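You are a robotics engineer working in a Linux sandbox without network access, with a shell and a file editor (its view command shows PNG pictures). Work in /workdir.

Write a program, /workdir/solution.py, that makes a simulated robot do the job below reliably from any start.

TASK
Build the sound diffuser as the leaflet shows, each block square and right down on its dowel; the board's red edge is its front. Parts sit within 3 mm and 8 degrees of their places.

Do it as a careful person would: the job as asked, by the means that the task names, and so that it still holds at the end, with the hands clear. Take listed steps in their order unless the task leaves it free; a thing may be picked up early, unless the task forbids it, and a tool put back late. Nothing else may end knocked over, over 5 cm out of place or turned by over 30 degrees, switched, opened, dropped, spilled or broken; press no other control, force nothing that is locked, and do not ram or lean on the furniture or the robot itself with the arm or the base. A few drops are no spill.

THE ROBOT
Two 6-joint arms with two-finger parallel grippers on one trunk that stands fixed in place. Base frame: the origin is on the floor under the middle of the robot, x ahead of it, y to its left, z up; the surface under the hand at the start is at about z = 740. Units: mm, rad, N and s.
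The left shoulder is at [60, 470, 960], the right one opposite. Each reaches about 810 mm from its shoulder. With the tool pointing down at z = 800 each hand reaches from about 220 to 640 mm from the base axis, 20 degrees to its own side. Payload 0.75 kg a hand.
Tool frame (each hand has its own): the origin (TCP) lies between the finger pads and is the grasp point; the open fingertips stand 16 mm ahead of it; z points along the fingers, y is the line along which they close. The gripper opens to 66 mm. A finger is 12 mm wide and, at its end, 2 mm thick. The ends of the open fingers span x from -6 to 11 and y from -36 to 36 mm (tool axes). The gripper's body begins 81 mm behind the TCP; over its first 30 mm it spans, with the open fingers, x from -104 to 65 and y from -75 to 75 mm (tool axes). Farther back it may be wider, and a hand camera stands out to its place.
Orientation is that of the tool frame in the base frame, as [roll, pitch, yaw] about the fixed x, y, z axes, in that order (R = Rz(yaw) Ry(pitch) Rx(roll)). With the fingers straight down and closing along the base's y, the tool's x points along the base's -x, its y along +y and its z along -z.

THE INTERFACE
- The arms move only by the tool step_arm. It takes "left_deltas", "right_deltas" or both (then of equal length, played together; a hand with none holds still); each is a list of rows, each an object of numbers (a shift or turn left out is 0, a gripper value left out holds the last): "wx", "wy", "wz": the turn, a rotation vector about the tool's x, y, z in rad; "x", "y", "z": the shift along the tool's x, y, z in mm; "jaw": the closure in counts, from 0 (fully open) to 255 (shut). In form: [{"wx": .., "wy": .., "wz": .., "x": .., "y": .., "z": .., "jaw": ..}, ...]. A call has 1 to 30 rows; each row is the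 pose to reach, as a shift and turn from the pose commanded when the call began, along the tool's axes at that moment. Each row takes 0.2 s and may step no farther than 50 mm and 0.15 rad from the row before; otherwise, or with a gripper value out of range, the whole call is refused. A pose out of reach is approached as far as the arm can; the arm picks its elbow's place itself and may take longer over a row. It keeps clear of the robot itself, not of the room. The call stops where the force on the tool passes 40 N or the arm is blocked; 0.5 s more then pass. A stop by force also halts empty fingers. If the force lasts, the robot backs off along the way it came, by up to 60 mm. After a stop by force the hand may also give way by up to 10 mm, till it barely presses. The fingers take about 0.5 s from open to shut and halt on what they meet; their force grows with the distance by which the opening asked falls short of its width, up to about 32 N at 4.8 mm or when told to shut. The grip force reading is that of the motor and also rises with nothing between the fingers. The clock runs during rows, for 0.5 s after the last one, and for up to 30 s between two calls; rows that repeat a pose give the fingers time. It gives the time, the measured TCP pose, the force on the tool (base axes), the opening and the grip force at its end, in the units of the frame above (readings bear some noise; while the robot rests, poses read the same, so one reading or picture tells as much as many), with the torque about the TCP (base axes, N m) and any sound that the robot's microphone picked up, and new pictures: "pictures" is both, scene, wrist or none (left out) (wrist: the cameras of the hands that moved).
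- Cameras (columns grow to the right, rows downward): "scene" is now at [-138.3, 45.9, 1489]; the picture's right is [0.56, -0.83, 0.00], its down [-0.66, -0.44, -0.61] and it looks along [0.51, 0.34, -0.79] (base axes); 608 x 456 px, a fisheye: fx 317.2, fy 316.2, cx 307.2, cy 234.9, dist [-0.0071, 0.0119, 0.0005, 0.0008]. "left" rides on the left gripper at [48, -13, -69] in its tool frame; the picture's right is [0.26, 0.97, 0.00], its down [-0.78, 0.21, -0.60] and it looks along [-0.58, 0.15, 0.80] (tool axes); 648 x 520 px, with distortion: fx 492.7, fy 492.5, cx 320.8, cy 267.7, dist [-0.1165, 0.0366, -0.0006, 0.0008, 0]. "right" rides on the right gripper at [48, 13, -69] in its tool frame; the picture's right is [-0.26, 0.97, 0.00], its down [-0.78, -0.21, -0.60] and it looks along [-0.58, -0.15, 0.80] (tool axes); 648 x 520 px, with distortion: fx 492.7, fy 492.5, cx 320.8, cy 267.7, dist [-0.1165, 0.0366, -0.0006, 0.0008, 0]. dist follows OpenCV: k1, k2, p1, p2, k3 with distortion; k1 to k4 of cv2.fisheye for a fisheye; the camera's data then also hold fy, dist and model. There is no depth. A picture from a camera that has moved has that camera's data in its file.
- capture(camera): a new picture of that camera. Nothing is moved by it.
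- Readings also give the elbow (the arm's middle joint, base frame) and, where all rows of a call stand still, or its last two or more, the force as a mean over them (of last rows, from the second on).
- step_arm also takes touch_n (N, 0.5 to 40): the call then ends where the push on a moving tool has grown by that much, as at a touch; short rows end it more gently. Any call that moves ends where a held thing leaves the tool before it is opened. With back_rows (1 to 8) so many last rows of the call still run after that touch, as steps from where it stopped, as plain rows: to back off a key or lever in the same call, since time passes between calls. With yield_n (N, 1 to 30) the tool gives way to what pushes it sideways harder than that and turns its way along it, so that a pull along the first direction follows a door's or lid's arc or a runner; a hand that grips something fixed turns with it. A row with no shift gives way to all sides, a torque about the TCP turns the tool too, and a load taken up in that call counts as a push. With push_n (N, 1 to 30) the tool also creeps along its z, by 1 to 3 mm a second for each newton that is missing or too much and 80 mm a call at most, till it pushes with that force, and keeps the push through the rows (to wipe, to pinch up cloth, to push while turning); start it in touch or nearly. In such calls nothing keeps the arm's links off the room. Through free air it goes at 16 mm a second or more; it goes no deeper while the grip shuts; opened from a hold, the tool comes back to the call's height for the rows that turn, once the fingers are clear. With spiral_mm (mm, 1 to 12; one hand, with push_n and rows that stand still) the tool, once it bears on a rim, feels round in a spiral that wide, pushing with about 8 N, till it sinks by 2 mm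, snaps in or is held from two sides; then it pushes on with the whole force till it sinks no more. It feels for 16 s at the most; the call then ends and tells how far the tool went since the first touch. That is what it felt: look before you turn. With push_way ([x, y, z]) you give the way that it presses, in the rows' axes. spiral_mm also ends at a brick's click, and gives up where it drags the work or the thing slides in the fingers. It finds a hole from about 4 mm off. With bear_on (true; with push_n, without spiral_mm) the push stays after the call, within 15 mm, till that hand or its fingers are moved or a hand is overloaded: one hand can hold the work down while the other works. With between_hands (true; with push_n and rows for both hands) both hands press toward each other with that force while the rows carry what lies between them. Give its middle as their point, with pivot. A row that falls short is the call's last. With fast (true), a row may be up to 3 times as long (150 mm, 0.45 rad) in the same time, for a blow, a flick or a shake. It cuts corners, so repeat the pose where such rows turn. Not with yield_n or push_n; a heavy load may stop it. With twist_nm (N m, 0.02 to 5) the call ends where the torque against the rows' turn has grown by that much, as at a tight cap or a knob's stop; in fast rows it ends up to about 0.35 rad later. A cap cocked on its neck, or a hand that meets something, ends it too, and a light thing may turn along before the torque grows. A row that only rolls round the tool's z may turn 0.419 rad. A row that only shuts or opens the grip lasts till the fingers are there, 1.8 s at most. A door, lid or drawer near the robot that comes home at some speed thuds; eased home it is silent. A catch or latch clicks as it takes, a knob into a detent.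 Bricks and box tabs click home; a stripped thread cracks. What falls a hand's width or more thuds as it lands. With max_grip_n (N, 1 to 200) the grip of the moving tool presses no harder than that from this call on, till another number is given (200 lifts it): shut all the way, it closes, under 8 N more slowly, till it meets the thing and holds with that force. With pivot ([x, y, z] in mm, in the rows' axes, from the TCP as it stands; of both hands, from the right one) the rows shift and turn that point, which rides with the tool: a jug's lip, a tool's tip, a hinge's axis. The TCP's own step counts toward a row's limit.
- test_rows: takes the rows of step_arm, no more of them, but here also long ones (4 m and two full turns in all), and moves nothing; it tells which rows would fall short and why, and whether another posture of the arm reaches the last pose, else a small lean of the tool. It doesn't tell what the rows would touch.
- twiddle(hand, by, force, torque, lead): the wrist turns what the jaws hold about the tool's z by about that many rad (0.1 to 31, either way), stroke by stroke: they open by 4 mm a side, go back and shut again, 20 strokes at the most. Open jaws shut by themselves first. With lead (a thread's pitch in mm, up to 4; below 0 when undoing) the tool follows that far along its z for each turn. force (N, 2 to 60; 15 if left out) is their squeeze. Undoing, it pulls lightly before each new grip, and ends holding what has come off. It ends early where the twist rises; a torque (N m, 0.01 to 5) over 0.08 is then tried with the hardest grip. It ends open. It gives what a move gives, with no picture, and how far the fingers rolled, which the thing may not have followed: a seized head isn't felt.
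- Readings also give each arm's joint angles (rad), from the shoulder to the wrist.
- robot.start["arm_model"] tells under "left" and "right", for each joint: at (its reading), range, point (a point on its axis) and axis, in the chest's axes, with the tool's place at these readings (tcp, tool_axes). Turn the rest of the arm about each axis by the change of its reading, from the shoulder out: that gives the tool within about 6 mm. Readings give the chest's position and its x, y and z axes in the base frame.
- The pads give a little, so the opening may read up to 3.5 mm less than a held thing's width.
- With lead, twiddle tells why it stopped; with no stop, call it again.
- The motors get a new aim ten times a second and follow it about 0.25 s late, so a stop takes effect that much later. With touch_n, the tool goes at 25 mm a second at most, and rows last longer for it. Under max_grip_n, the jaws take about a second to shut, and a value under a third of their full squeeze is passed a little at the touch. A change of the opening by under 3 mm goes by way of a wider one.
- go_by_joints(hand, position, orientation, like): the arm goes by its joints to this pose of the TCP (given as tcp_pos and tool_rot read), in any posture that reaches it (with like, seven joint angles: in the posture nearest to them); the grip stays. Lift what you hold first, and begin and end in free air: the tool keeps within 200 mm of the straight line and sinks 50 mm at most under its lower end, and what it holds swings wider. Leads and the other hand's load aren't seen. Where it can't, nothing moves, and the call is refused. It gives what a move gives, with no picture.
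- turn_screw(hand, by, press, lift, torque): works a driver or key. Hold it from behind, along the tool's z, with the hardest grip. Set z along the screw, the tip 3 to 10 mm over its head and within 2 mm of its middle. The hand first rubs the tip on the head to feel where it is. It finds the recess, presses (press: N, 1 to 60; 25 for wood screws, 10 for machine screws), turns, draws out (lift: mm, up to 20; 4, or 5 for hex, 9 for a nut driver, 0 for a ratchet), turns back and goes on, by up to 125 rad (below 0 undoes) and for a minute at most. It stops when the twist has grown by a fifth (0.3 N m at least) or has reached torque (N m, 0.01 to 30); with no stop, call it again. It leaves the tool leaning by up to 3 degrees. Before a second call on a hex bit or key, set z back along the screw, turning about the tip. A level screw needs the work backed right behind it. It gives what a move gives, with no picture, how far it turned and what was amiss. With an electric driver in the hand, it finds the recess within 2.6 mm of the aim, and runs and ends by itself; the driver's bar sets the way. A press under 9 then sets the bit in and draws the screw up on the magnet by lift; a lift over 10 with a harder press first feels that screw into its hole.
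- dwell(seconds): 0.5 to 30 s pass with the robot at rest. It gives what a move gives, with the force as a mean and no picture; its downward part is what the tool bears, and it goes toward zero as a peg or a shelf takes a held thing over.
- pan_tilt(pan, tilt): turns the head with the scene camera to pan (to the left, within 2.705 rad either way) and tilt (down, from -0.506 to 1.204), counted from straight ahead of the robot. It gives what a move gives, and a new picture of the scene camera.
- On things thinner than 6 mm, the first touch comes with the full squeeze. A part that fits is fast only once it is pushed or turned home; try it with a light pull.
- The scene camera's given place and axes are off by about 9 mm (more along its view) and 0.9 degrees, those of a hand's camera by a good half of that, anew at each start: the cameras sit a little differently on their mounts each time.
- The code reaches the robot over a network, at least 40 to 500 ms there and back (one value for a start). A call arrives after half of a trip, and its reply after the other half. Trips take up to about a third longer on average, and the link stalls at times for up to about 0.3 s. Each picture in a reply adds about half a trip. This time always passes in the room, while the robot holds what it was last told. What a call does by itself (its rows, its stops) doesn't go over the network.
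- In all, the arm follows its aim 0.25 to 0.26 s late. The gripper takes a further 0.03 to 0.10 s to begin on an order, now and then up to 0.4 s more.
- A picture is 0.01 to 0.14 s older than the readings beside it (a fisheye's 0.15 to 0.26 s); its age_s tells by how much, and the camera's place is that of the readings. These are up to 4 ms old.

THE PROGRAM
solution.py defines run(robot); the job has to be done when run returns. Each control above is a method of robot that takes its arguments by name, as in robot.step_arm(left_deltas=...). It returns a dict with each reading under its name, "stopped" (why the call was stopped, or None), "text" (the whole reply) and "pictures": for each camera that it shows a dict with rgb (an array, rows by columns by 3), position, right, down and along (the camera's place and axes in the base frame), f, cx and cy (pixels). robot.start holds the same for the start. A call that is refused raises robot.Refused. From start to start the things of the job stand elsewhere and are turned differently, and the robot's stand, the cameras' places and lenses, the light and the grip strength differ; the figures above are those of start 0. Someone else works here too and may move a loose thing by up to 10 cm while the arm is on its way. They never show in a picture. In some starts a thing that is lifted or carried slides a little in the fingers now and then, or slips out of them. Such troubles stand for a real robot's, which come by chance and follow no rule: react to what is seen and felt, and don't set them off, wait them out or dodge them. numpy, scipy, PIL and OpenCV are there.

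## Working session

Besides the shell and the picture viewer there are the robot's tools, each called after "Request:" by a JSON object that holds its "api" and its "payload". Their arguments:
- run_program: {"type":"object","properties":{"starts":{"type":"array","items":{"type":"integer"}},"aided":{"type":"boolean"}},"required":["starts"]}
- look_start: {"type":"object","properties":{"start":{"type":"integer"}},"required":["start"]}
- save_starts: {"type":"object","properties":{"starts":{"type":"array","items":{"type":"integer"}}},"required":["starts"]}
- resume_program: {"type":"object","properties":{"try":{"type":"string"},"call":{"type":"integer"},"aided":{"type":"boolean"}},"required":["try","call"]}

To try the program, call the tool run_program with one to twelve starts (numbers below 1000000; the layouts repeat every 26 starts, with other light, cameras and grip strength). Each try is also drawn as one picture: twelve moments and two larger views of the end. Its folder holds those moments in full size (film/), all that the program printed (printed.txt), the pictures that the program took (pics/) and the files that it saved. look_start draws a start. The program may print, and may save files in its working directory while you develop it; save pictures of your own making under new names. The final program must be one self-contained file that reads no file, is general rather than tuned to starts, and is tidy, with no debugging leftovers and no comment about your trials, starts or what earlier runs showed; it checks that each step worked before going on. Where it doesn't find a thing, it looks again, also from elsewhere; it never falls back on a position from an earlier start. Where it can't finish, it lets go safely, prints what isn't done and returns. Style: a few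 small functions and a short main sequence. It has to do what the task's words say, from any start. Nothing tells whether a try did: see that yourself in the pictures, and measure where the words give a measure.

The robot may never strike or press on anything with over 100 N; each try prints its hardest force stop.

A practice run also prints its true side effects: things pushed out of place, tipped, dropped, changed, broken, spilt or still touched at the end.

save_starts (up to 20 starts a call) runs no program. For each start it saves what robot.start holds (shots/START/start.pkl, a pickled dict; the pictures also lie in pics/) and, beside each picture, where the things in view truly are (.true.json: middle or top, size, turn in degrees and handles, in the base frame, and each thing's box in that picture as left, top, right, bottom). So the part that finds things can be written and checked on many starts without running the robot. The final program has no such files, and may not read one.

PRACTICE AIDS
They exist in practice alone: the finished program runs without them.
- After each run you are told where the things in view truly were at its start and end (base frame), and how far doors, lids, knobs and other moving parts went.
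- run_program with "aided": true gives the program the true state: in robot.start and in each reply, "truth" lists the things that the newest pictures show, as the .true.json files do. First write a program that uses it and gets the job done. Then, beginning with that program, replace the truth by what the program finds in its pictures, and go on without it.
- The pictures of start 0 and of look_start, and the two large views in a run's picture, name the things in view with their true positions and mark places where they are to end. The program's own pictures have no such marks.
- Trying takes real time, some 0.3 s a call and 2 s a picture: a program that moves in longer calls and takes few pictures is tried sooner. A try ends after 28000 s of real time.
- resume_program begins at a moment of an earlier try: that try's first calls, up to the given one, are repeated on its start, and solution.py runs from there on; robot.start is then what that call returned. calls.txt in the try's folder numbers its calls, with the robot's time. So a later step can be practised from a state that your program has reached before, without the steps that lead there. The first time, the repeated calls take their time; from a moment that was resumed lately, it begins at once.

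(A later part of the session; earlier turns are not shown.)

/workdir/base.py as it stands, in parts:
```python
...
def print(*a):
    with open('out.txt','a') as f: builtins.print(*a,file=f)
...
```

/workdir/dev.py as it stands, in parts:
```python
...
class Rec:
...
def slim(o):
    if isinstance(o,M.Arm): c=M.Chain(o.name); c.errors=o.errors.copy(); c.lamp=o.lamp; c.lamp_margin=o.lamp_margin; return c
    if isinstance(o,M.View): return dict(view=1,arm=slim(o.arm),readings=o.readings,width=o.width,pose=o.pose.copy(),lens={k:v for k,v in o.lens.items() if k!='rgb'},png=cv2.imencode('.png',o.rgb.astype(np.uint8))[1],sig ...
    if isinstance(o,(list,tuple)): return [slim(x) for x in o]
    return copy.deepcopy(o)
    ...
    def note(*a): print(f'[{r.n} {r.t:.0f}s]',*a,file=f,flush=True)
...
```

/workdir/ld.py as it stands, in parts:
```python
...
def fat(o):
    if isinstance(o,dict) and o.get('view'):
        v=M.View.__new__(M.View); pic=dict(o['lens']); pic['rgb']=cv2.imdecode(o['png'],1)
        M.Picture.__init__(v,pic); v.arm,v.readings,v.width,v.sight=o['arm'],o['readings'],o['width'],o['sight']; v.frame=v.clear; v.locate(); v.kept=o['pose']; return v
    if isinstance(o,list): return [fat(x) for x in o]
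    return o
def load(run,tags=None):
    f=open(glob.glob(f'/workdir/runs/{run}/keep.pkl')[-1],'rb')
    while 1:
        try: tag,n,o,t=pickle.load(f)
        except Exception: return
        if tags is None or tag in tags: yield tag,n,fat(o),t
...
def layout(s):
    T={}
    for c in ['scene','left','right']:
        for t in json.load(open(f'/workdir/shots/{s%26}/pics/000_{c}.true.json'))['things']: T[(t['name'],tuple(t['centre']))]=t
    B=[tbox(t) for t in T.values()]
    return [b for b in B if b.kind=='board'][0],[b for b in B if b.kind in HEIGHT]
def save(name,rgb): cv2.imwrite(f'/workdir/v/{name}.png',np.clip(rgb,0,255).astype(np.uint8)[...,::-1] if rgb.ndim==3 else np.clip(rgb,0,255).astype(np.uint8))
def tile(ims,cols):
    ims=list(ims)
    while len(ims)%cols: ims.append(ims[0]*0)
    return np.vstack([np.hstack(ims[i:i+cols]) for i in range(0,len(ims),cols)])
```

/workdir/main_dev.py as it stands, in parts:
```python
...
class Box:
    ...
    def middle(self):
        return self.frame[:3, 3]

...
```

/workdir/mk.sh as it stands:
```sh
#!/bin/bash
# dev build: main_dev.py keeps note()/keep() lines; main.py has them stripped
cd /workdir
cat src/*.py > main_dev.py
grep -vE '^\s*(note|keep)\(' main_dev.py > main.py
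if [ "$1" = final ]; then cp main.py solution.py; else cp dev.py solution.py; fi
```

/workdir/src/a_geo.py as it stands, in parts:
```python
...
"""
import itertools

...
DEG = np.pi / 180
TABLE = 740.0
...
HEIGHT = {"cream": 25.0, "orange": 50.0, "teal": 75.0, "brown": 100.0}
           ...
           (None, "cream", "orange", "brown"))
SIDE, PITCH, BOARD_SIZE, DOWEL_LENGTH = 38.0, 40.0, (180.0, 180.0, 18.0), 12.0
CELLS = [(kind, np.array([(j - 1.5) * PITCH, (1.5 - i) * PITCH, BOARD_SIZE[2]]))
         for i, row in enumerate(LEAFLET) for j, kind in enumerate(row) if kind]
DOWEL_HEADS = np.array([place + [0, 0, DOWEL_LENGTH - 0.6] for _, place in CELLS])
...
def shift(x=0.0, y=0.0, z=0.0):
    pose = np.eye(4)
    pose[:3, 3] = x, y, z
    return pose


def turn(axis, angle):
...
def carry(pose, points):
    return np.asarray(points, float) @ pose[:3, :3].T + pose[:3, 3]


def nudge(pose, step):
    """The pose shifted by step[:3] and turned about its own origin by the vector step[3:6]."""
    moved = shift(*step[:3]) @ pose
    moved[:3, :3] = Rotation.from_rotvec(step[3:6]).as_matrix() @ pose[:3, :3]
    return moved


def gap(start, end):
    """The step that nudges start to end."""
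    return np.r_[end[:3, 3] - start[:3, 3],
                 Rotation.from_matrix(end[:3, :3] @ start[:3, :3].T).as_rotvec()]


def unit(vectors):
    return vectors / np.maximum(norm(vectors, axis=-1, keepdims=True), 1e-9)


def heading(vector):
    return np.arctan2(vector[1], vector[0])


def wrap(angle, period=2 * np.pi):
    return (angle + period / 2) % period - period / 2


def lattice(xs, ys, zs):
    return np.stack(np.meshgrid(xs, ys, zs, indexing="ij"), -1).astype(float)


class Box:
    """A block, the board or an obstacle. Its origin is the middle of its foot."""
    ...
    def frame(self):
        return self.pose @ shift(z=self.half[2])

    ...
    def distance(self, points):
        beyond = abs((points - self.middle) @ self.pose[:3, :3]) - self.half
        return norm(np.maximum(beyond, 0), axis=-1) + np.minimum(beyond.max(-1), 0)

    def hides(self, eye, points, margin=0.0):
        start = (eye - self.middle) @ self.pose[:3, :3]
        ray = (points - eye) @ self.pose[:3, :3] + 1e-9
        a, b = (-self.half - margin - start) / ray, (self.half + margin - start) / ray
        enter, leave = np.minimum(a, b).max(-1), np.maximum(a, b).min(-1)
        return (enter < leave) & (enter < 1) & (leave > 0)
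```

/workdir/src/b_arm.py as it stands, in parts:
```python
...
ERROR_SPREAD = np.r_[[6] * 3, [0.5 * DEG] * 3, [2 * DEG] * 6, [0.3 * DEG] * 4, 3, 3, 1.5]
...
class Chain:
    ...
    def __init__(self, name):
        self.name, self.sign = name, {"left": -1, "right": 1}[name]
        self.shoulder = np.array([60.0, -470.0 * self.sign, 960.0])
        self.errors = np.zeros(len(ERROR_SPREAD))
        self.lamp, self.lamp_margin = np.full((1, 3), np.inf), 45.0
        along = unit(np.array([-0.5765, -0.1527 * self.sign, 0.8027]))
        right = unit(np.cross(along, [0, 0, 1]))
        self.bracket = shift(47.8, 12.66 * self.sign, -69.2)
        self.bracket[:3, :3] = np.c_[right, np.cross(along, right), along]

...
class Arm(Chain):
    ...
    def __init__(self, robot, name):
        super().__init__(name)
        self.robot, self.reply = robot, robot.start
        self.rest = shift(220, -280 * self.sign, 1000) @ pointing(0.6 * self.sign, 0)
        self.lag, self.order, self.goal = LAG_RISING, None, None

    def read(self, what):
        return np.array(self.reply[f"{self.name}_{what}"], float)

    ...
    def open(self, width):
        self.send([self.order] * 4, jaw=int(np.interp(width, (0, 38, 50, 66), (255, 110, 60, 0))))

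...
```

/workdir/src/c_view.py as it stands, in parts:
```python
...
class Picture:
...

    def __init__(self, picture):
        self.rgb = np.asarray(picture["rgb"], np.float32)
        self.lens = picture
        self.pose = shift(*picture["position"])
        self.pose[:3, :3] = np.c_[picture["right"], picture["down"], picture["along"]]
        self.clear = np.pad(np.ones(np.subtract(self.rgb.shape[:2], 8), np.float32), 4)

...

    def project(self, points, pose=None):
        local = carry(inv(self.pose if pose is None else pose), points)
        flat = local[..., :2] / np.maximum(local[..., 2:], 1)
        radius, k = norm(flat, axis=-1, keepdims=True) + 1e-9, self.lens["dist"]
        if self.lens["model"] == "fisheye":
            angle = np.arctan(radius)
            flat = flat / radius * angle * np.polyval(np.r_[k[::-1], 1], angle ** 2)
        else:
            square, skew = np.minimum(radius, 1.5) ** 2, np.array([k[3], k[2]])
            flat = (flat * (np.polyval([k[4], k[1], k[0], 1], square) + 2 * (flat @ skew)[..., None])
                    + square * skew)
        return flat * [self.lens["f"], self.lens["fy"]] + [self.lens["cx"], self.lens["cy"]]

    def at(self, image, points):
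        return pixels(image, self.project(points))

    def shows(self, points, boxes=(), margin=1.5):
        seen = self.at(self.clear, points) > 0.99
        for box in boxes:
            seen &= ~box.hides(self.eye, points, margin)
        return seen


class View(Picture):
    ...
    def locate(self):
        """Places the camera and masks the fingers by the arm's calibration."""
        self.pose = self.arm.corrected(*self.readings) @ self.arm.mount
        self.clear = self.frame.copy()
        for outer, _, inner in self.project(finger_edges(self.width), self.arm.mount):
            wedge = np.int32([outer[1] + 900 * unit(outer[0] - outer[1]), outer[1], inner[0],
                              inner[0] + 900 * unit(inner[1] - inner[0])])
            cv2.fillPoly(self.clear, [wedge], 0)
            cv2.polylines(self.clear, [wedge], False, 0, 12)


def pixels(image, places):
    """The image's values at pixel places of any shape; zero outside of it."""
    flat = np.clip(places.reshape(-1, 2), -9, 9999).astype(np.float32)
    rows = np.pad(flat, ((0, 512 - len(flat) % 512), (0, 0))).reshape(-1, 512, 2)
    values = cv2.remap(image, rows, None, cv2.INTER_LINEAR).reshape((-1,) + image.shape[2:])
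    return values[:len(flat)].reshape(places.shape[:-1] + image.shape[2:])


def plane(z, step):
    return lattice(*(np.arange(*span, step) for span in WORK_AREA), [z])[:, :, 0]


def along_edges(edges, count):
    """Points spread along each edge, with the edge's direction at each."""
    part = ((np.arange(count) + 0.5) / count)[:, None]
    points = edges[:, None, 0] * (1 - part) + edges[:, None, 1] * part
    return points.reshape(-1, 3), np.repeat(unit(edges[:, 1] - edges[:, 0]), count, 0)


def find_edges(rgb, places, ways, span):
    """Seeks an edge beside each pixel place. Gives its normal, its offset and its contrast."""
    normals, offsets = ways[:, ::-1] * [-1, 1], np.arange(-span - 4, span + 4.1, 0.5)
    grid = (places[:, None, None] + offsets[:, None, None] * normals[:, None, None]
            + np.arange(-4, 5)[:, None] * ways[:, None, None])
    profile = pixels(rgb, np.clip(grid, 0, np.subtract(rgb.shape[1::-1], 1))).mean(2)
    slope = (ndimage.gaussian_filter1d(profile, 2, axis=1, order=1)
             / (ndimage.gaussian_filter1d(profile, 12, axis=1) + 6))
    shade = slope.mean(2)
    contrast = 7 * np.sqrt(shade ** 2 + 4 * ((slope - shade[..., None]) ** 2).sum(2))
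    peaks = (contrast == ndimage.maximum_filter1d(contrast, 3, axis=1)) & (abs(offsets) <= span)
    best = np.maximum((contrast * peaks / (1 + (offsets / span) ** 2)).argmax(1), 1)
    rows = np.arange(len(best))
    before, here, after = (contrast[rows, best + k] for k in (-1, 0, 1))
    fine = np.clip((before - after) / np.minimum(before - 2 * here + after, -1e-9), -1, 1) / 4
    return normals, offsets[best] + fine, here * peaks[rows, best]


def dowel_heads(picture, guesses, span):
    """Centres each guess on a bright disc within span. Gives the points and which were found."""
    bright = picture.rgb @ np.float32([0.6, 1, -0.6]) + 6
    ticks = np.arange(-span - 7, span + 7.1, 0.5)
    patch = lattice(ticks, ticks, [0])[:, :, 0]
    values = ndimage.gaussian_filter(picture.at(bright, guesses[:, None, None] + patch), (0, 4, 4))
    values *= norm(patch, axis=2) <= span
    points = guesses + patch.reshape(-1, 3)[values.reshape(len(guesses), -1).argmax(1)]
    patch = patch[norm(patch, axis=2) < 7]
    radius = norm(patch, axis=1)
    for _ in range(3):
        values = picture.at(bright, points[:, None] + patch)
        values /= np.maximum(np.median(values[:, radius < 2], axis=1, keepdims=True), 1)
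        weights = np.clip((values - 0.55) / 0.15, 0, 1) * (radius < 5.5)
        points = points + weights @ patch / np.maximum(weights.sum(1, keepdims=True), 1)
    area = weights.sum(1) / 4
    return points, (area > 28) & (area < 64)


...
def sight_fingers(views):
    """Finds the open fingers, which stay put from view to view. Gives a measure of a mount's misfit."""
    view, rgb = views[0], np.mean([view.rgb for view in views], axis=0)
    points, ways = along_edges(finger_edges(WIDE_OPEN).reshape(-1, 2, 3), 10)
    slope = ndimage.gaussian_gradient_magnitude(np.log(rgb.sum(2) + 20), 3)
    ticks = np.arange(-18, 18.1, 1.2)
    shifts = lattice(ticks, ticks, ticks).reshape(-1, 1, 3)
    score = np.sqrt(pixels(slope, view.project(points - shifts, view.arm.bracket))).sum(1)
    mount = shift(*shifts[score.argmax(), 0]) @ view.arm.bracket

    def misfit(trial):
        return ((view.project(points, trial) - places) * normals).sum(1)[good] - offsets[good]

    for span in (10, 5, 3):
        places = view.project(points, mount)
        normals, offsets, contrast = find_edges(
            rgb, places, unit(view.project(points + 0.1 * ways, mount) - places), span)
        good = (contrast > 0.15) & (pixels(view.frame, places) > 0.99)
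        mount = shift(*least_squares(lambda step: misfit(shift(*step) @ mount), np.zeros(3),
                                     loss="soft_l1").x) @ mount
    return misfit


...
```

View /workdir/v/m.png

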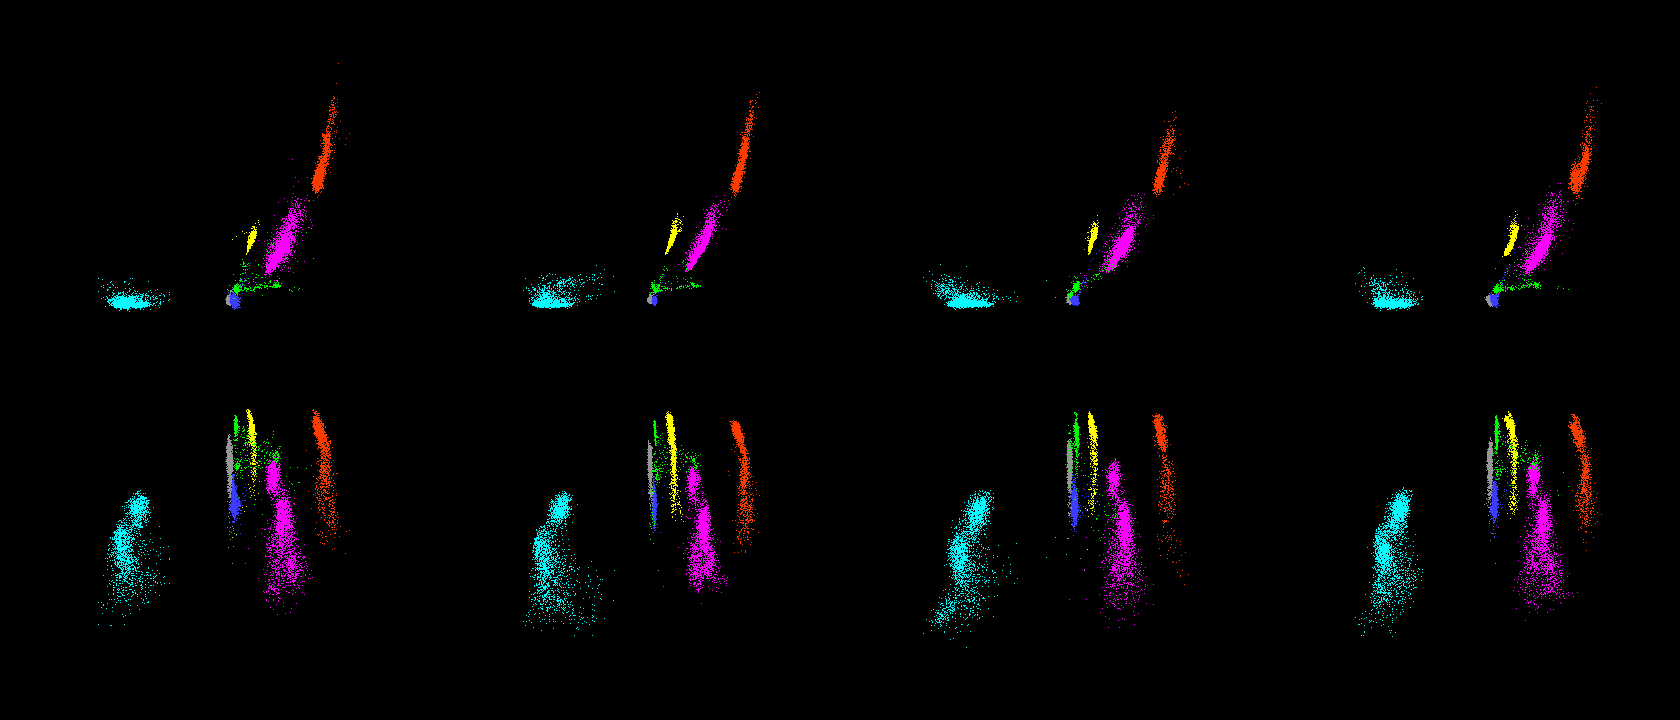

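```bash
cd /workdir && python3 - <<'EOF'
s=open('/workdir/src/c_view.py').read()
s=s.replace('''    def __init__(self, picture):
        self.rgb = np.asarray(picture["rgb"], np.float32)
        self.lens = picture
''','''    def __init__(self, picture):
        self.rgb = np.asarray(picture["rgb"], np.float32)
        self.lens, self.grey = picture, None
''')
s=s.replace('''    def project(self, points, pose=None):''','''    @functools.cached_property
    def colours(self):
        """For each kind of block, the pixels that have its colour."""
        grey = table_grey([self]) if self.grey is None else self.grey
        red, green, blue = cv2.split(np.log((cv2.GaussianBlur(self.rgb, (0, 0), 1.2) / grey + 0.02)))
        warm, yellow = red - green, green - blue
        masks = {"cream": (yellow > 0.17) & (warm < 0.75 * yellow) & (warm > -0.05),
                 "orange": (warm + yellow > 1.0) & (yellow > 0.7 * warm),
                 "teal": warm < -0.22,
                 "brown": (warm > 0.16) & (warm + yellow < 1.0) & (abs(yellow - 0.8 * warm) < 0.5 * warm)}
        return {kind: mask.astype(np.uint8) for kind, mask in masks.items()}

    def project(self, points, pose=None):''')
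s=s.replace('''        self.clear = self.frame.copy()
''','''        self.grey, self.clear = self.arm.grey, self.frame.copy()
''')
s=s.replace("np.ones(np.subtract(self.rgb.shape[:2], 8), np.float32)","np.ones(np.subtract(self.rgb.shape[:2], 8), np.uint8)")
s=s.replace('''def along_edges(''','''def table_grey(pictures):
    grid = lattice(np.arange(310, 680, 10), np.arange(-70, 390, 10), [TABLE]).reshape(-1, 3)
    rgb = np.vstack([each.at(cv2.blur(each.rgb, (5, 5)), grid[each.shows(grid)]) for each in pictures]) + 1
    return np.median(rgb / rgb[:, 1:2], axis=0) * np.median(rgb[:, 1])


def along_edges(''')
a=s.index("def find_edges(");b=s.index("def dowel_heads(")
s=s[:a]+'''def find_edges(rgb, places, normals, span, mask=None):
    """Seeks an edge along each normal, if given one where the mask ends. Gives offsets and contrasts."""
    offsets = np.arange(-span - 5, span + 5.1, 0.5)
    grid = (places[:, None, None] + offsets[:, None, None] * normals[:, None, None]
            + np.arange(-4, 5)[:, None] * (normals[:, ::-1] * [-1, 1])[:, None, None])
    grid = np.clip(grid, 0, np.subtract(rgb.shape[1::-1], 1))
    profile = pixels(rgb, grid).mean(2)
    slope = (ndimage.gaussian_filter1d(profile, 2, axis=1, order=1)
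             / (ndimage.gaussian_filter1d(profile, 12, axis=1) + 6))
    shade = slope.mean(2)
    contrast = 7 * np.sqrt(shade ** 2 + 4 * ((slope - shade[..., None]) ** 2).sum(2))
    peaks = (contrast == ndimage.maximum_filter1d(contrast, 3, axis=1)) & (abs(offsets) <= span)
    if mask is not None:
        step = np.r_[[1] * 8, [0] * 5, [-1] * 8] / 8
        peaks &= ndimage.correlate1d(pixels(mask, grid).mean(2), step, mode="nearest") > 0.55
    best = np.maximum((contrast * peaks / (1 + (offsets / span) ** 2)).argmax(1), 1)
    rows = np.arange(len(best))
    before, here, after = (contrast[rows, best + k] for k in (-1, 0, 1))
    fine = np.clip((before - after) / np.minimum(before - 2 * here + after, -1e-9), -1, 1) / 4
    return offsets[best] + fine, here * peaks[rows, best]


'''+s[b:]
s=s.replace('''        normals, offsets, contrast = find_edges(
            rgb, places, unit(view.project(points + 0.1 * ways, mount) - places), span)
''','''        normals = unit(view.project(points + 0.1 * ways, mount) - places)[:, ::-1] * [-1, 1]
        offsets, contrast = find_edges(rgb, places, normals, span)
''')
open('/workdir/src/c_view.py','w').write(s)
s=open('/workdir/src/a_geo.py').read()
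s=s.replace("import itertools","import functools\nimport itertools")
s=s.replace('''    def hides(self''','''    def outline(self, eye):
        """Points on the outline as seen from the eye, with its direction and outward normal."""
        eye = (eye - self.middle) @ self.pose[:3, :3]
        found = []
        for axis, signs in itertools.product(np.eye(3), itertools.product((1, -1), repeat=2)):
            corner = np.insert(signs, axis.argmax(), 0)
            if np.sum(corner * eye > self.half) == 1:
                core, end = corner * (self.half - ROUNDING), self.half @ axis - 4
                normal = unit(np.cross(axis, core - eye))
                normal *= np.sign(normal @ corner)
                found += [(core + ROUNDING * normal + along * axis, axis, normal)
                          for along in np.linspace(-end, end, int(end / 2) + 1)]
        points, ways, normals = np.swapaxes(np.reshape(found, (-1, 3, 3)) @ self.pose[:3, :3].T, 0, 1)
        return points + self.middle, ways, normals

    def hides(self''')
s=s.replace("SIDE, PITCH, BOARD_SIZE, DOWEL_LENGTH = 38.0, 40.0,","SIDE, ROUNDING, PITCH, BOARD_SIZE, DOWEL_LENGTH = 38.0, 1.0, 40.0,")
open('/workdir/src/a_geo.py','w').write(s)
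s=open('/workdir/src/b_arm.py').read()
s=s.replace("        self.errors = np.zeros(len(ERROR_SPREAD))\n","        self.errors, self.grey = np.zeros(len(ERROR_SPREAD)), None\n")
open('/workdir/src/b_arm.py','w').write(s)
s=open('/workdir/dev.py').read()
s=s.replace("c.lamp=o.lamp;","c.lamp=o.lamp; c.grey=o.grey;")
open('/workdir/dev.py','w').write(s)
s=open('/workdir/ld.py').read()
s=s.replace("v.frame=v.clear;","v.frame=v.clear; v.arm.grey=getattr(v.arm,'grey',None);")
s+='''def survey(run):
    _,_,(arms,views,board),_=next(load(run,('survey',)))
    for a in arms:
        mine=[v for v in views if v.arm.name==a.name]; a.grey=table_grey(mine)
        for v in mine: v.arm=a; v.locate()
    return arms,views,board
def draw(v,boxes,sc=1,gamma=.6,others=()):
    im=np.ascontiguousarray(cv2.resize(255*(v.rgb/255)**gamma,None,fx=sc,fy=sc,interpolation=cv2.INTER_AREA if sc<1 else cv2.INTER_CUBIC))
    for b in boxes:
        P=b.outline(v.eye)[0] if b.kind!='board' else carry(b.pose,DOWEL_HEADS)
        P=P[v.shows(P,[o for o in list(boxes)+list(others) if o is not b and o.kind!='board'],0)]
        for u in v.project(P): cv2.circle(im,tuple((((u+.5)*sc-.5)*16).round().astype(int)),16,(0,255,0),-1,cv2.LINE_AA,4)
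    return np.ascontiguousarray(im[::-1,::-1]) if isinstance(v,M.View) else im
'''
open('/workdir/ld.py','w').write(s)
open('/workdir/src/d_find.py','w').write('''# ---------------------------------------------------------------- finding the blocks

# How far a fit may move a thing: on the table, and in the fingers.
ON_TABLE = np.array([10, 10, 0.01, 1e-4, 1e-4, 0.3])
IN_HAND = np.array([4, 1.5, 4, 0.03, 0.1, 0.03])


def trace(view, block, things, span):
    """Points on the block's visible outline, their normals, and how many mm off the picture has them."""
    points, ways, normals = block.outline(view.eye)
    seen = view.shows(points, [thing for thing in things if thing is not block])
    points, ways, normals = points[seen], ways[seen], normals[seen]
    places = view.project(points)
    across = unit(view.project(points + 0.1 * ways) - places)[:, ::-1] * [-1, 1]
    scale = ((view.project(points + 0.1 * normals) - places) * across).sum(1) * 10
    reach = max(2, round(span * view.lens["f"] / norm(block.middle - view.eye)))
    offsets, contrast = find_edges(view.rgb, places, across * np.sign(scale)[:, None], reach,
                                   view.colours[block.kind])
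    offsets /= abs(scale)
    good = (contrast > 0.08) & view.shows(points + offsets[:, None] * normals)
    return points, normals, np.where(good, offsets, np.inf)


def robust_step(rows, offsets, prior, spread, scale):
    """The step that best explains the offsets, held toward the prior; far-off ones count little."""
    good = np.isfinite(offsets)
    rows, offsets, step = rows[good], offsets[good], np.zeros(len(spread))
    for width in (scale, scale / 2, scale / 3, scale / 4):
        weighted = rows.T / (1 + ((offsets - rows @ step) / width) ** 2) ** 2 / 0.3 ** 2
        step = np.linalg.solve(weighted @ rows + np.diag(spread ** -2.0),
                               weighted @ offsets + prior / spread ** 2)
    return step


def fit_block(views, block, things, spread, spans=(6, 3, 1.5)):
    """Moves the block onto its outline in the views. Gives the share of the outline that is there."""
    guess = block.frame
    for span in spans:
        points, normals, offsets = map(np.concatenate, zip(*[trace(view, block, things, span) for view in views]))
        rows = np.c_[normals, np.cross(points - block.middle, normals)]
        step = robust_step(rows, offsets, gap(block.frame, guess), spread, span)
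        block.pose = nudge(block.frame, step) @ shift(z=-block.half[2])
    return np.sum(abs(offsets - rows @ step) < 0.6 * span) / max(len(offsets), 12)


def resting(kind, x, y, yaw, lying):
    pose = shift(x, y, TABLE) @ turn("z", yaw)
    if lying:
        pose = pose @ shift(-HEIGHT[kind] / 2, 0, SIDE / 2) @ turn("y", np.pi / 2)
    return Box(kind, pose)


def likely_blocks(views, kind, lying):
    """Blocks of this kind wherever the views agree on a top face of its colour and size."""
    length, height = (HEIGHT[kind], SIDE) if lying else (SIDE, HEIGHT[kind])
    grid, votes, voters = plane(TABLE + height, 2), 0.0, 0.2
    for view in views:
        top, foot = view.project(grid), view.project(grid - [0, 0, height - 4])
        solid = np.uint8(sum(view.colours.values()) >= view.clear)
        own = pixels(view.colours[kind] & view.clear, top)
        votes = votes + own * (1 - pixels(1 - solid, foot))
        voters = voters + pixels(view.clear, top) * (1 - 0.7 * (pixels(solid, top) > own))
    agreed, scores, yaws = np.float32(votes / voters), [], np.arange(0, 180 if lying else 90, 6) * DEG
    ticks = np.arange(-int(length / 4) - 12, int(length / 4) + 13) * 2
    for yaw in yaws:
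        beyond = (abs(carry(turn("z", -yaw), lattice(ticks, ticks, [0])[:, :, 0]))
                  - [length / 2, SIDE / 2, SIDE]).max(2)
        inside, around = beyond < -1, abs(beyond - 4) < 3
        scores.append(cv2.filter2D(agreed, -1, inside / inside.sum() - around / around.sum()))
    best = np.max(scores, axis=0)
    peaks = (best == ndimage.maximum_filter(best, 17)) & (best > 0.35)
    return [resting(kind, x, y, yaw, lying)
            for (x, y, _), yaw in zip(grid[peaks], yaws[np.argmax(scores, axis=0)[peaks]])]


def find_blocks(views, known):
    """The blocks on the table that the views show, besides the known things."""
    scored = []
    for kind, lying in itertools.product(HEIGHT, (False, True)):
        for block in likely_blocks(views, kind, lying):
            if all(thing.distance(block.middle) > 10 for thing in known):
                showing = [view for view in views if view.shows(block.middle)]
                scored.append((fit_block(showing, block, known, ON_TABLE, (6, 3, 2)) if showing else 0, block))
    found = []
    for score, block in sorted(scored, key=lambda pair: -pair[0]):
        alike = sum(thing.kind == block.kind for thing in known + found)
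        if (score > 0.4 and alike < sum(kind == block.kind for kind, _ in CELLS)
                and all(other.distance(block.middle) > 12 for other in found)):
            found.append(block)
        note("candidate", block.kind, block.upright, block.middle, round(score, 2), block in found)
    return found


''')
EOF
./mk.sh; cat > t1.py <<'EOF'
from ld import *
import time
for s in (3,5,7,10,12,21):
    arms,views,board=survey(f'011_start{s}')
    tb,B=layout(s); N=[]; M.note=lambda *a:N.append(a)
    t=time.time(); F=find_blocks(views,[board]); t=time.time()-t
    E=[]
    for b in B:
        f=min(F,key=lambda f:norm(f.middle-b.middle)); E.append([*(f.middle-b.middle-board.middle+tb.middle)[:2],wrap(heading(f.pose[:,0])-heading(b.pose[:,0]),np.pi/2)/DEG,f.kind==b.kind and f.upright])
    E=np.array(E); print(s,len(F),round(t,1),E.mean(0),E.std(0),abs(E).max(0),'min acc',min(n[4] for n in N if n[5]),'rej',[(n[1],bool(n[2]),float(n[4])) for n in N if not n[5]][:5],len(N))
EOF
python3 t1.py
```

```text
3 15 14.7 [-0.4   1.22 -0.23  1.  ] [0.9  0.78 0.53 0.  ] [1.55 2.96 1.34 1.  ] min acc 0.61 rej [('cream', False, 0.54), ('cream', False, 0.49), ('cream', False, 0.44), ('teal', False, 0.4), ('orange', False, 0.37)] 41
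5 15 18.4 [-0.27 -1.05 -0.51  1.  ] [1.56 0.88 0.54 0.  ] [2.76 2.76 1.62 1.  ] min acc 0.6 rej [('cream', False, 0.5), ('cream', False, 0.48), ('teal', False, 0.47), ('cream', False, 0.47), ('cream', False, 0.45)] 38
7 14 19.1 [-3.82  2.13  0.37  0.93] [14.22  7.93  1.84  0.25] [56.97 31.77  6.97  1.  ] min acc 0.58 rej [('cream', False, 0.59), ('cream', False, 0.48), ('teal', False, 0.43), ('orange', True, 0.4), ('orange', False, 0.37)] 38
10 15 16.4 [-0.06  0.27  0.63  1.  ] [2.19 1.06 0.36 0.  ] [2.87 1.84 1.27 1.  ] min acc 0.6 rej [('cream', False, 0.53), ('cream', False, 0.46), ('teal', False, 0.43), ('cream', False, 0.42), ('teal', False, 0.39)] 33
12 14 16.2 [ 0.22 -4.18 -0.09  0.93] [ 1.04 17.12  0.96  0.25] [ 3.15 68.22  3.07  1.  ] min acc 0.57 rej [('cream', False, 0.52), ('cream', False, 0.48), ('cream', False, 0.48), ('teal', False, 0.46), ('orange', False, 0.43)] 34
21 15 12.9 [ 0.7   0.23 -0.16  1.  ] [0.5  0.62 0.5  0.  ] [1.84 1.02 1.25 1.  ] min acc 0.66 rej [('cream', False, 0.57), ('cream', False, 0.56), ('cream', False, 0.52), ('cream', False, 0.49), ('teal', False, 0.44)] 31
```

```bash
cd /workdir && cat > t1.py <<'EOF'
from ld import *
ims=[]
for s in (7,12):
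    arms,views,board=survey(f'011_start{s}')
    tb,B=layout(s); N=[]; M.note=lambda *a:N.append(a)
    F=find_blocks(views,[board])
    for b in B:
        f=min(F,key=lambda f:norm(f.middle-b.middle))
        if norm(f.middle-b.middle)>15:
            print(b.kind,b.middle,[n for n in N if norm(n[3]-b.middle)<30])
            V=[v for v in views if v.shows(b.middle,F)]; print(len(V))
            ims+=[draw(v,F,.6) for v in (V[::max(1,len(V)//4)]*4)[:4]]
save('m',tile(ims,4))
EOF
python3 t1.py
```

```text
orange [652. 322. 765.] [('candidate', 'orange', np.True_, array([651.08, 318.4 , 765.01]), np.float64(0.4), False), ('candidate', 'orange', np.False_, array([658.28, 321.16, 759.  ]), np.float64(0.18), False)]
7
cream [441.  332.  752.5] [('candidate', 'cream', np.True_, array([441.49, 331.21, 752.5 ]), np.float64(0.37), False), ('candidate', 'cream', np.False_, array([443.61, 325.62, 759.  ]), np.float64(0.15), False)]
5
```

View /workdir/v/m.png

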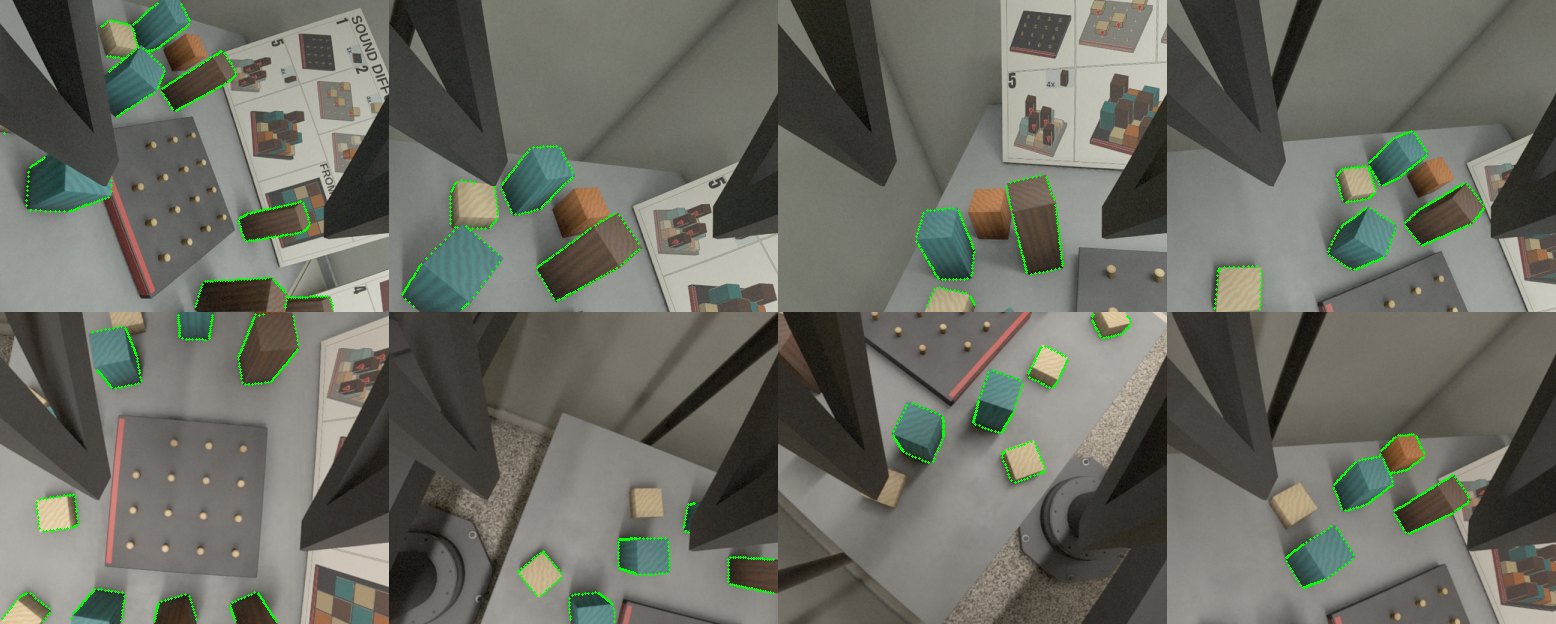

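```bash
cd /workdir && python3 - <<'EOF'
s=open('/workdir/src/d_find.py').read()
a=s.index("def find_blocks(")
s=s[:a]+'''def find_blocks(views, known):
    """The blocks on the table that the views show, besides the known things."""
    found = []

    def score(block):
        showing = [view for view in views if view.shows(block.middle, known + found)]
        if not showing or any(thing.distance(block.middle) < 10 for thing in known + found):
            return 0
        steepest = sorted(showing, key=lambda view: unit(block.middle - view.eye)[2])[:5]
        return fit_block(steepest, block, known + found, ON_TABLE, (6, 3, 2))

    likely = [block for kind in HEIGHT for lying in (False, True) for block in likely_blocks(views, kind, lying)]
    for block in sorted(likely, key=score, reverse=True):
        if score(block) > 0.5:
            found.append(block)
        note("candidate", block.kind, block.upright, block.middle, round(fit_block(views, block, known + found, ON_TABLE * 1e-3, (2,)), 2), block in found)
    return found


'''
open('/workdir/src/d_find.py','w').write(s)
EOF
./mk.sh; cat > t1.py <<'EOF'
from ld import *
import time
R={}
for s in (3,5,7,10,12,21):
    arms,views,board=survey(f'011_start{s}')
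    tb,B=layout(s); N=[]; M.note=lambda *a:N.append(a)
    t=time.time(); F=find_blocks(views,[board]); t=time.time()-t
    print(s,len(F),round(t,1),'min acc',min(n[4] for n in N if n[5]),all(f.upright for f in F))
    pickle.dump(F,open(f'runs/011_start{s}/F.pkl','wb'))
    for v in views:
        for b in F:
            if norm(b.middle-v.eye)<400 and v.shows(b.middle):
                p,n,o=trace(v,b,F+[board],1.5)
                typ=np.where(p[:,2]<742,'foot',np.where(p[:,2]>b.top-2,'top','side'))
                for t in ('foot','top','side'): R.setdefault((b.kind,t),[]).extend(o[typ==t])
for k,o in sorted(R.items()): o=np.array(o); print(k,len(o),np.isfinite(o).mean().round(2),np.percentile(o[np.isfinite(o)],[16,50,84]))
EOF
python3 t1.py; python3 - <<'EOF'
import pickle
st,log=pickle.load(open('/workdir/runs/006_start8/log.pkl','rb'))
for i,l in enumerate(log):
    if l['r'].get('pictures'): print(i,{k:v for k,v in l.items() if k not in('r','kw','rows')}.keys(),l.get('tag'),list(l['r']['pictures']),l['r'].get('left_width'),l['r'].get('left_tcp_pos'))
EOF
```

```text
3 15 21.6 min acc 0.7 True
5 15 25.1 min acc 0.57 True
7 15 21.1 min acc 0.75 True
10 15 15.6 min acc 0.75 True
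12 15 17.8 min acc 0.54 True
21 15 18.6 min acc 0.71 True
('brown', 'foot') 3003 0.81 [-0.73 -0.18  0.32]
('brown', 'side') 10377 0.91 [-0.56 -0.13  0.27]
('brown', 'top') 3398 0.87 [-0.44  0.05  0.55]
('cream', 'foot') 1873 0.89 [-0.63 -0.18  0.16]
('cream', 'side') 1346 0.97 [-0.65 -0.15  0.21]
('cream', 'top') 2466 0.97 [-0.22  0.12  0.53]
('orange', 'foot') 1508 0.69 [-0.53 -0.09  0.23]
('orange', 'side') 2287 0.87 [-0.62 -0.17  0.2 ]
('orange', 'top') 1966 0.97 [-0.33  0.    0.37]
('teal', 'foot') 2855 0.96 [-0.68 -0.17  0.23]
('teal', 'side') 6656 0.99 [-0.58 -0.11  0.26]
('teal', 'top') 3273 0.96 [-0.27  0.1   0.57]
2 dict_keys(['hand', 'cmd', 'tag']) hover ['left'] 66.0 [390.0, 254.3, 805.4]
6 dict_keys(['hand', 'cmd', 'tag'])  ['left'] 66.0 [392.5, 255.4, 766.6]
7 dict_keys(['hand', 'cmd', 'tag']) shut ['left'] 37.0 [392.7, 255.6, 766.2]
8 dict_keys(['hand', 'cmd', 'tag']) lift ['left'] 37.0 [368.3, 258.5, 872.5]
11 dict_keys(['hand', 'cmd', 'tag']) side ['right'] 37.0 [347.3, -1.3, 1025.7]
18 dict_keys(['hand', 'cmd', 'tag'])  ['left'] 37.0 [553.9, 191.9, 800.0]
27 dict_keys(['hand', 'cmd', 'tag'])  ['left'] 37.0 [553.6, 189.9, 804.3]
36 dict_keys(['hand', 'cmd', 'tag'])  ['left'] 37.0 [555.1, 189.3, 797.8]
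45 dict_keys(['hand', 'cmd', 'tag'])  ['left'] 37.0 [553.8, 187.8, 805.2]
54 dict_keys(['hand', 'cmd', 'tag'])  ['left'] 37.0 [552.5, 186.3, 802.3]
63 dict_keys(['hand', 'cmd', 'tag'])  ['left'] 37.0 [553.2, 188.5, 804.5]
68 dict_keys(['hand', 'cmd', 'tag']) open ['left'] 48.1 [557.8, 187.6, 787.2]
69 dict_keys(['hand', 'cmd', 'tag'])  ['left'] 48.1 [556.4, 189.0, 902.1]
71 dict_keys(['hand', 'cmd', 'tag']) hover ['left'] 48.1 [660.0, 208.5, 874.6]
75 dict_keys(['hand', 'cmd', 'tag'])  ['left'] 48.1 [661.4, 210.5, 842.1]
76 dict_keys(['hand', 'cmd', 'tag']) shut ['left'] 37.0 [661.8, 210.6, 841.9]
77 dict_keys(['hand', 'cmd', 'tag']) lift ['left'] 37.0 [641.7, 215.3, 881.8]
83 dict_keys(['hand', 'cmd', 'tag'])  ['left'] 37.0 [504.0, 152.7, 873.0]
92 dict_keys(['hand', 'cmd', 'tag'])  ['left'] 37.0 [504.8, 150.3, 881.5]
101 dict_keys(['hand', 'cmd', 'tag'])  ['left'] 37.0 [506.9, 150.4, 873.7]
110 dict_keys(['hand', 'cmd', 'tag'])  ['left'] 37.0 [504.3, 150.0, 873.5]
119 dict_keys(['hand', 'cmd', 'tag'])  ['left'] 37.0 [504.6, 149.0, 875.2]
124 dict_keys(['hand', 'cmd', 'tag']) open ['left'] 48.1 [513.0, 149.4, 857.5]
125 dict_keys(['hand', 'cmd', 'tag'])  ['left'] 48.1 [503.5, 152.4, 958.6]
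```

```bash
cd /workdir && cat > t1.py <<'EOF'
from ld import *
for s in (7,3):
    arms,views,board=survey(f'011_start{s}'); F=pickle.load(open(f'runs/011_start{s}/F.pkl','rb'))
    G=[np.log(cv2.GaussianBlur(v.rgb,(0,0),2)/v.grey+.05) for v in views]
    def var(g):
        A=np.array([np.where(v.shows(g,F)[...,None],v.at(im,g),np.nan) for v,im in zip(views,G)]); return np.nanmean(abs(A-np.nanmedian(A,0)),(0,-1))
    R=[]
    for x in range(660,780,8):
        for a in range(8,40,3):
            g=carry(shift(x,120,740)@turn('y',a*DEG),lattice([0],np.arange(-100,100,10),np.arange(30,230,10))); R.append((np.nanmean(var(g)).round(3).item(),x,a))
    print(s,sorted(R)[:3],max(f.middle[0] for f in F),arms[0].lamp[:48].mean(0))
    zs=np.arange(740,900,5); g=lattice(np.arange(650,250,-5),np.arange(-100,-300,-5),zs)
    H=zs[np.nan_to_num(ndimage.uniform_filter(np.nan_to_num(var(g),nan=1),(4,4,1)),nan=9).argmin(2)]-740
    if s==7: print(H[::4,::4].T)
EOF
python3 t1.py 2>/dev/null
```

```text
7 [(0.06800000369548798, 748, 29), (0.07100000232458115, 740, 32), (0.0729999989271164, 732, 35)] 676.007424572301 [ 293.  403. 1302.]
[[105 105   0  15   0 155   5  20  55  55 135  10  15  20   0   5   5  15   0  70]
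 [105 105   0   5  55  55 125   0   0 155 150   0   5   5 125 100   5  25   0 100]
 [120 150   0   0  70  55 140   0   0   0   0   0   0  95  30  30  30   0 145 115]
 [  0   0   5  50  75 115   5   5   5   5   5   0   0  30 100 110   5   5 155 130]
 [  0   0  35  60  75 145 155   0  50  50  50  50 115  25   5  65   0   0 155 125]
 [  0   5  45  65 150 155 105 130  45  95 105  40 150  15 145 135 155 145 140 155]
 [  0   0  20  55 145 155 105 115  35 140 155 125 155  50  70  85 135 135 145 150]
 [ 50  65 155 155 150 155 100 100 155 130 135 140 155 155  30  45 135 145 155 145]
 [155 150 140 140 145 150 145 120 150 150 155 155 140 155 130  65 105  70 130 135]
 [140 135 125 145 130 135 125 120 155 155 145 115 135 110 100  70  75  80  20 110]]
3 [(0.06199999898672104, 684, 29), (0.06800000369548798, 676, 32), (0.0689999982714653, 692, 26)] 643.0746670418848 [ 243.  412. 1302.]
```

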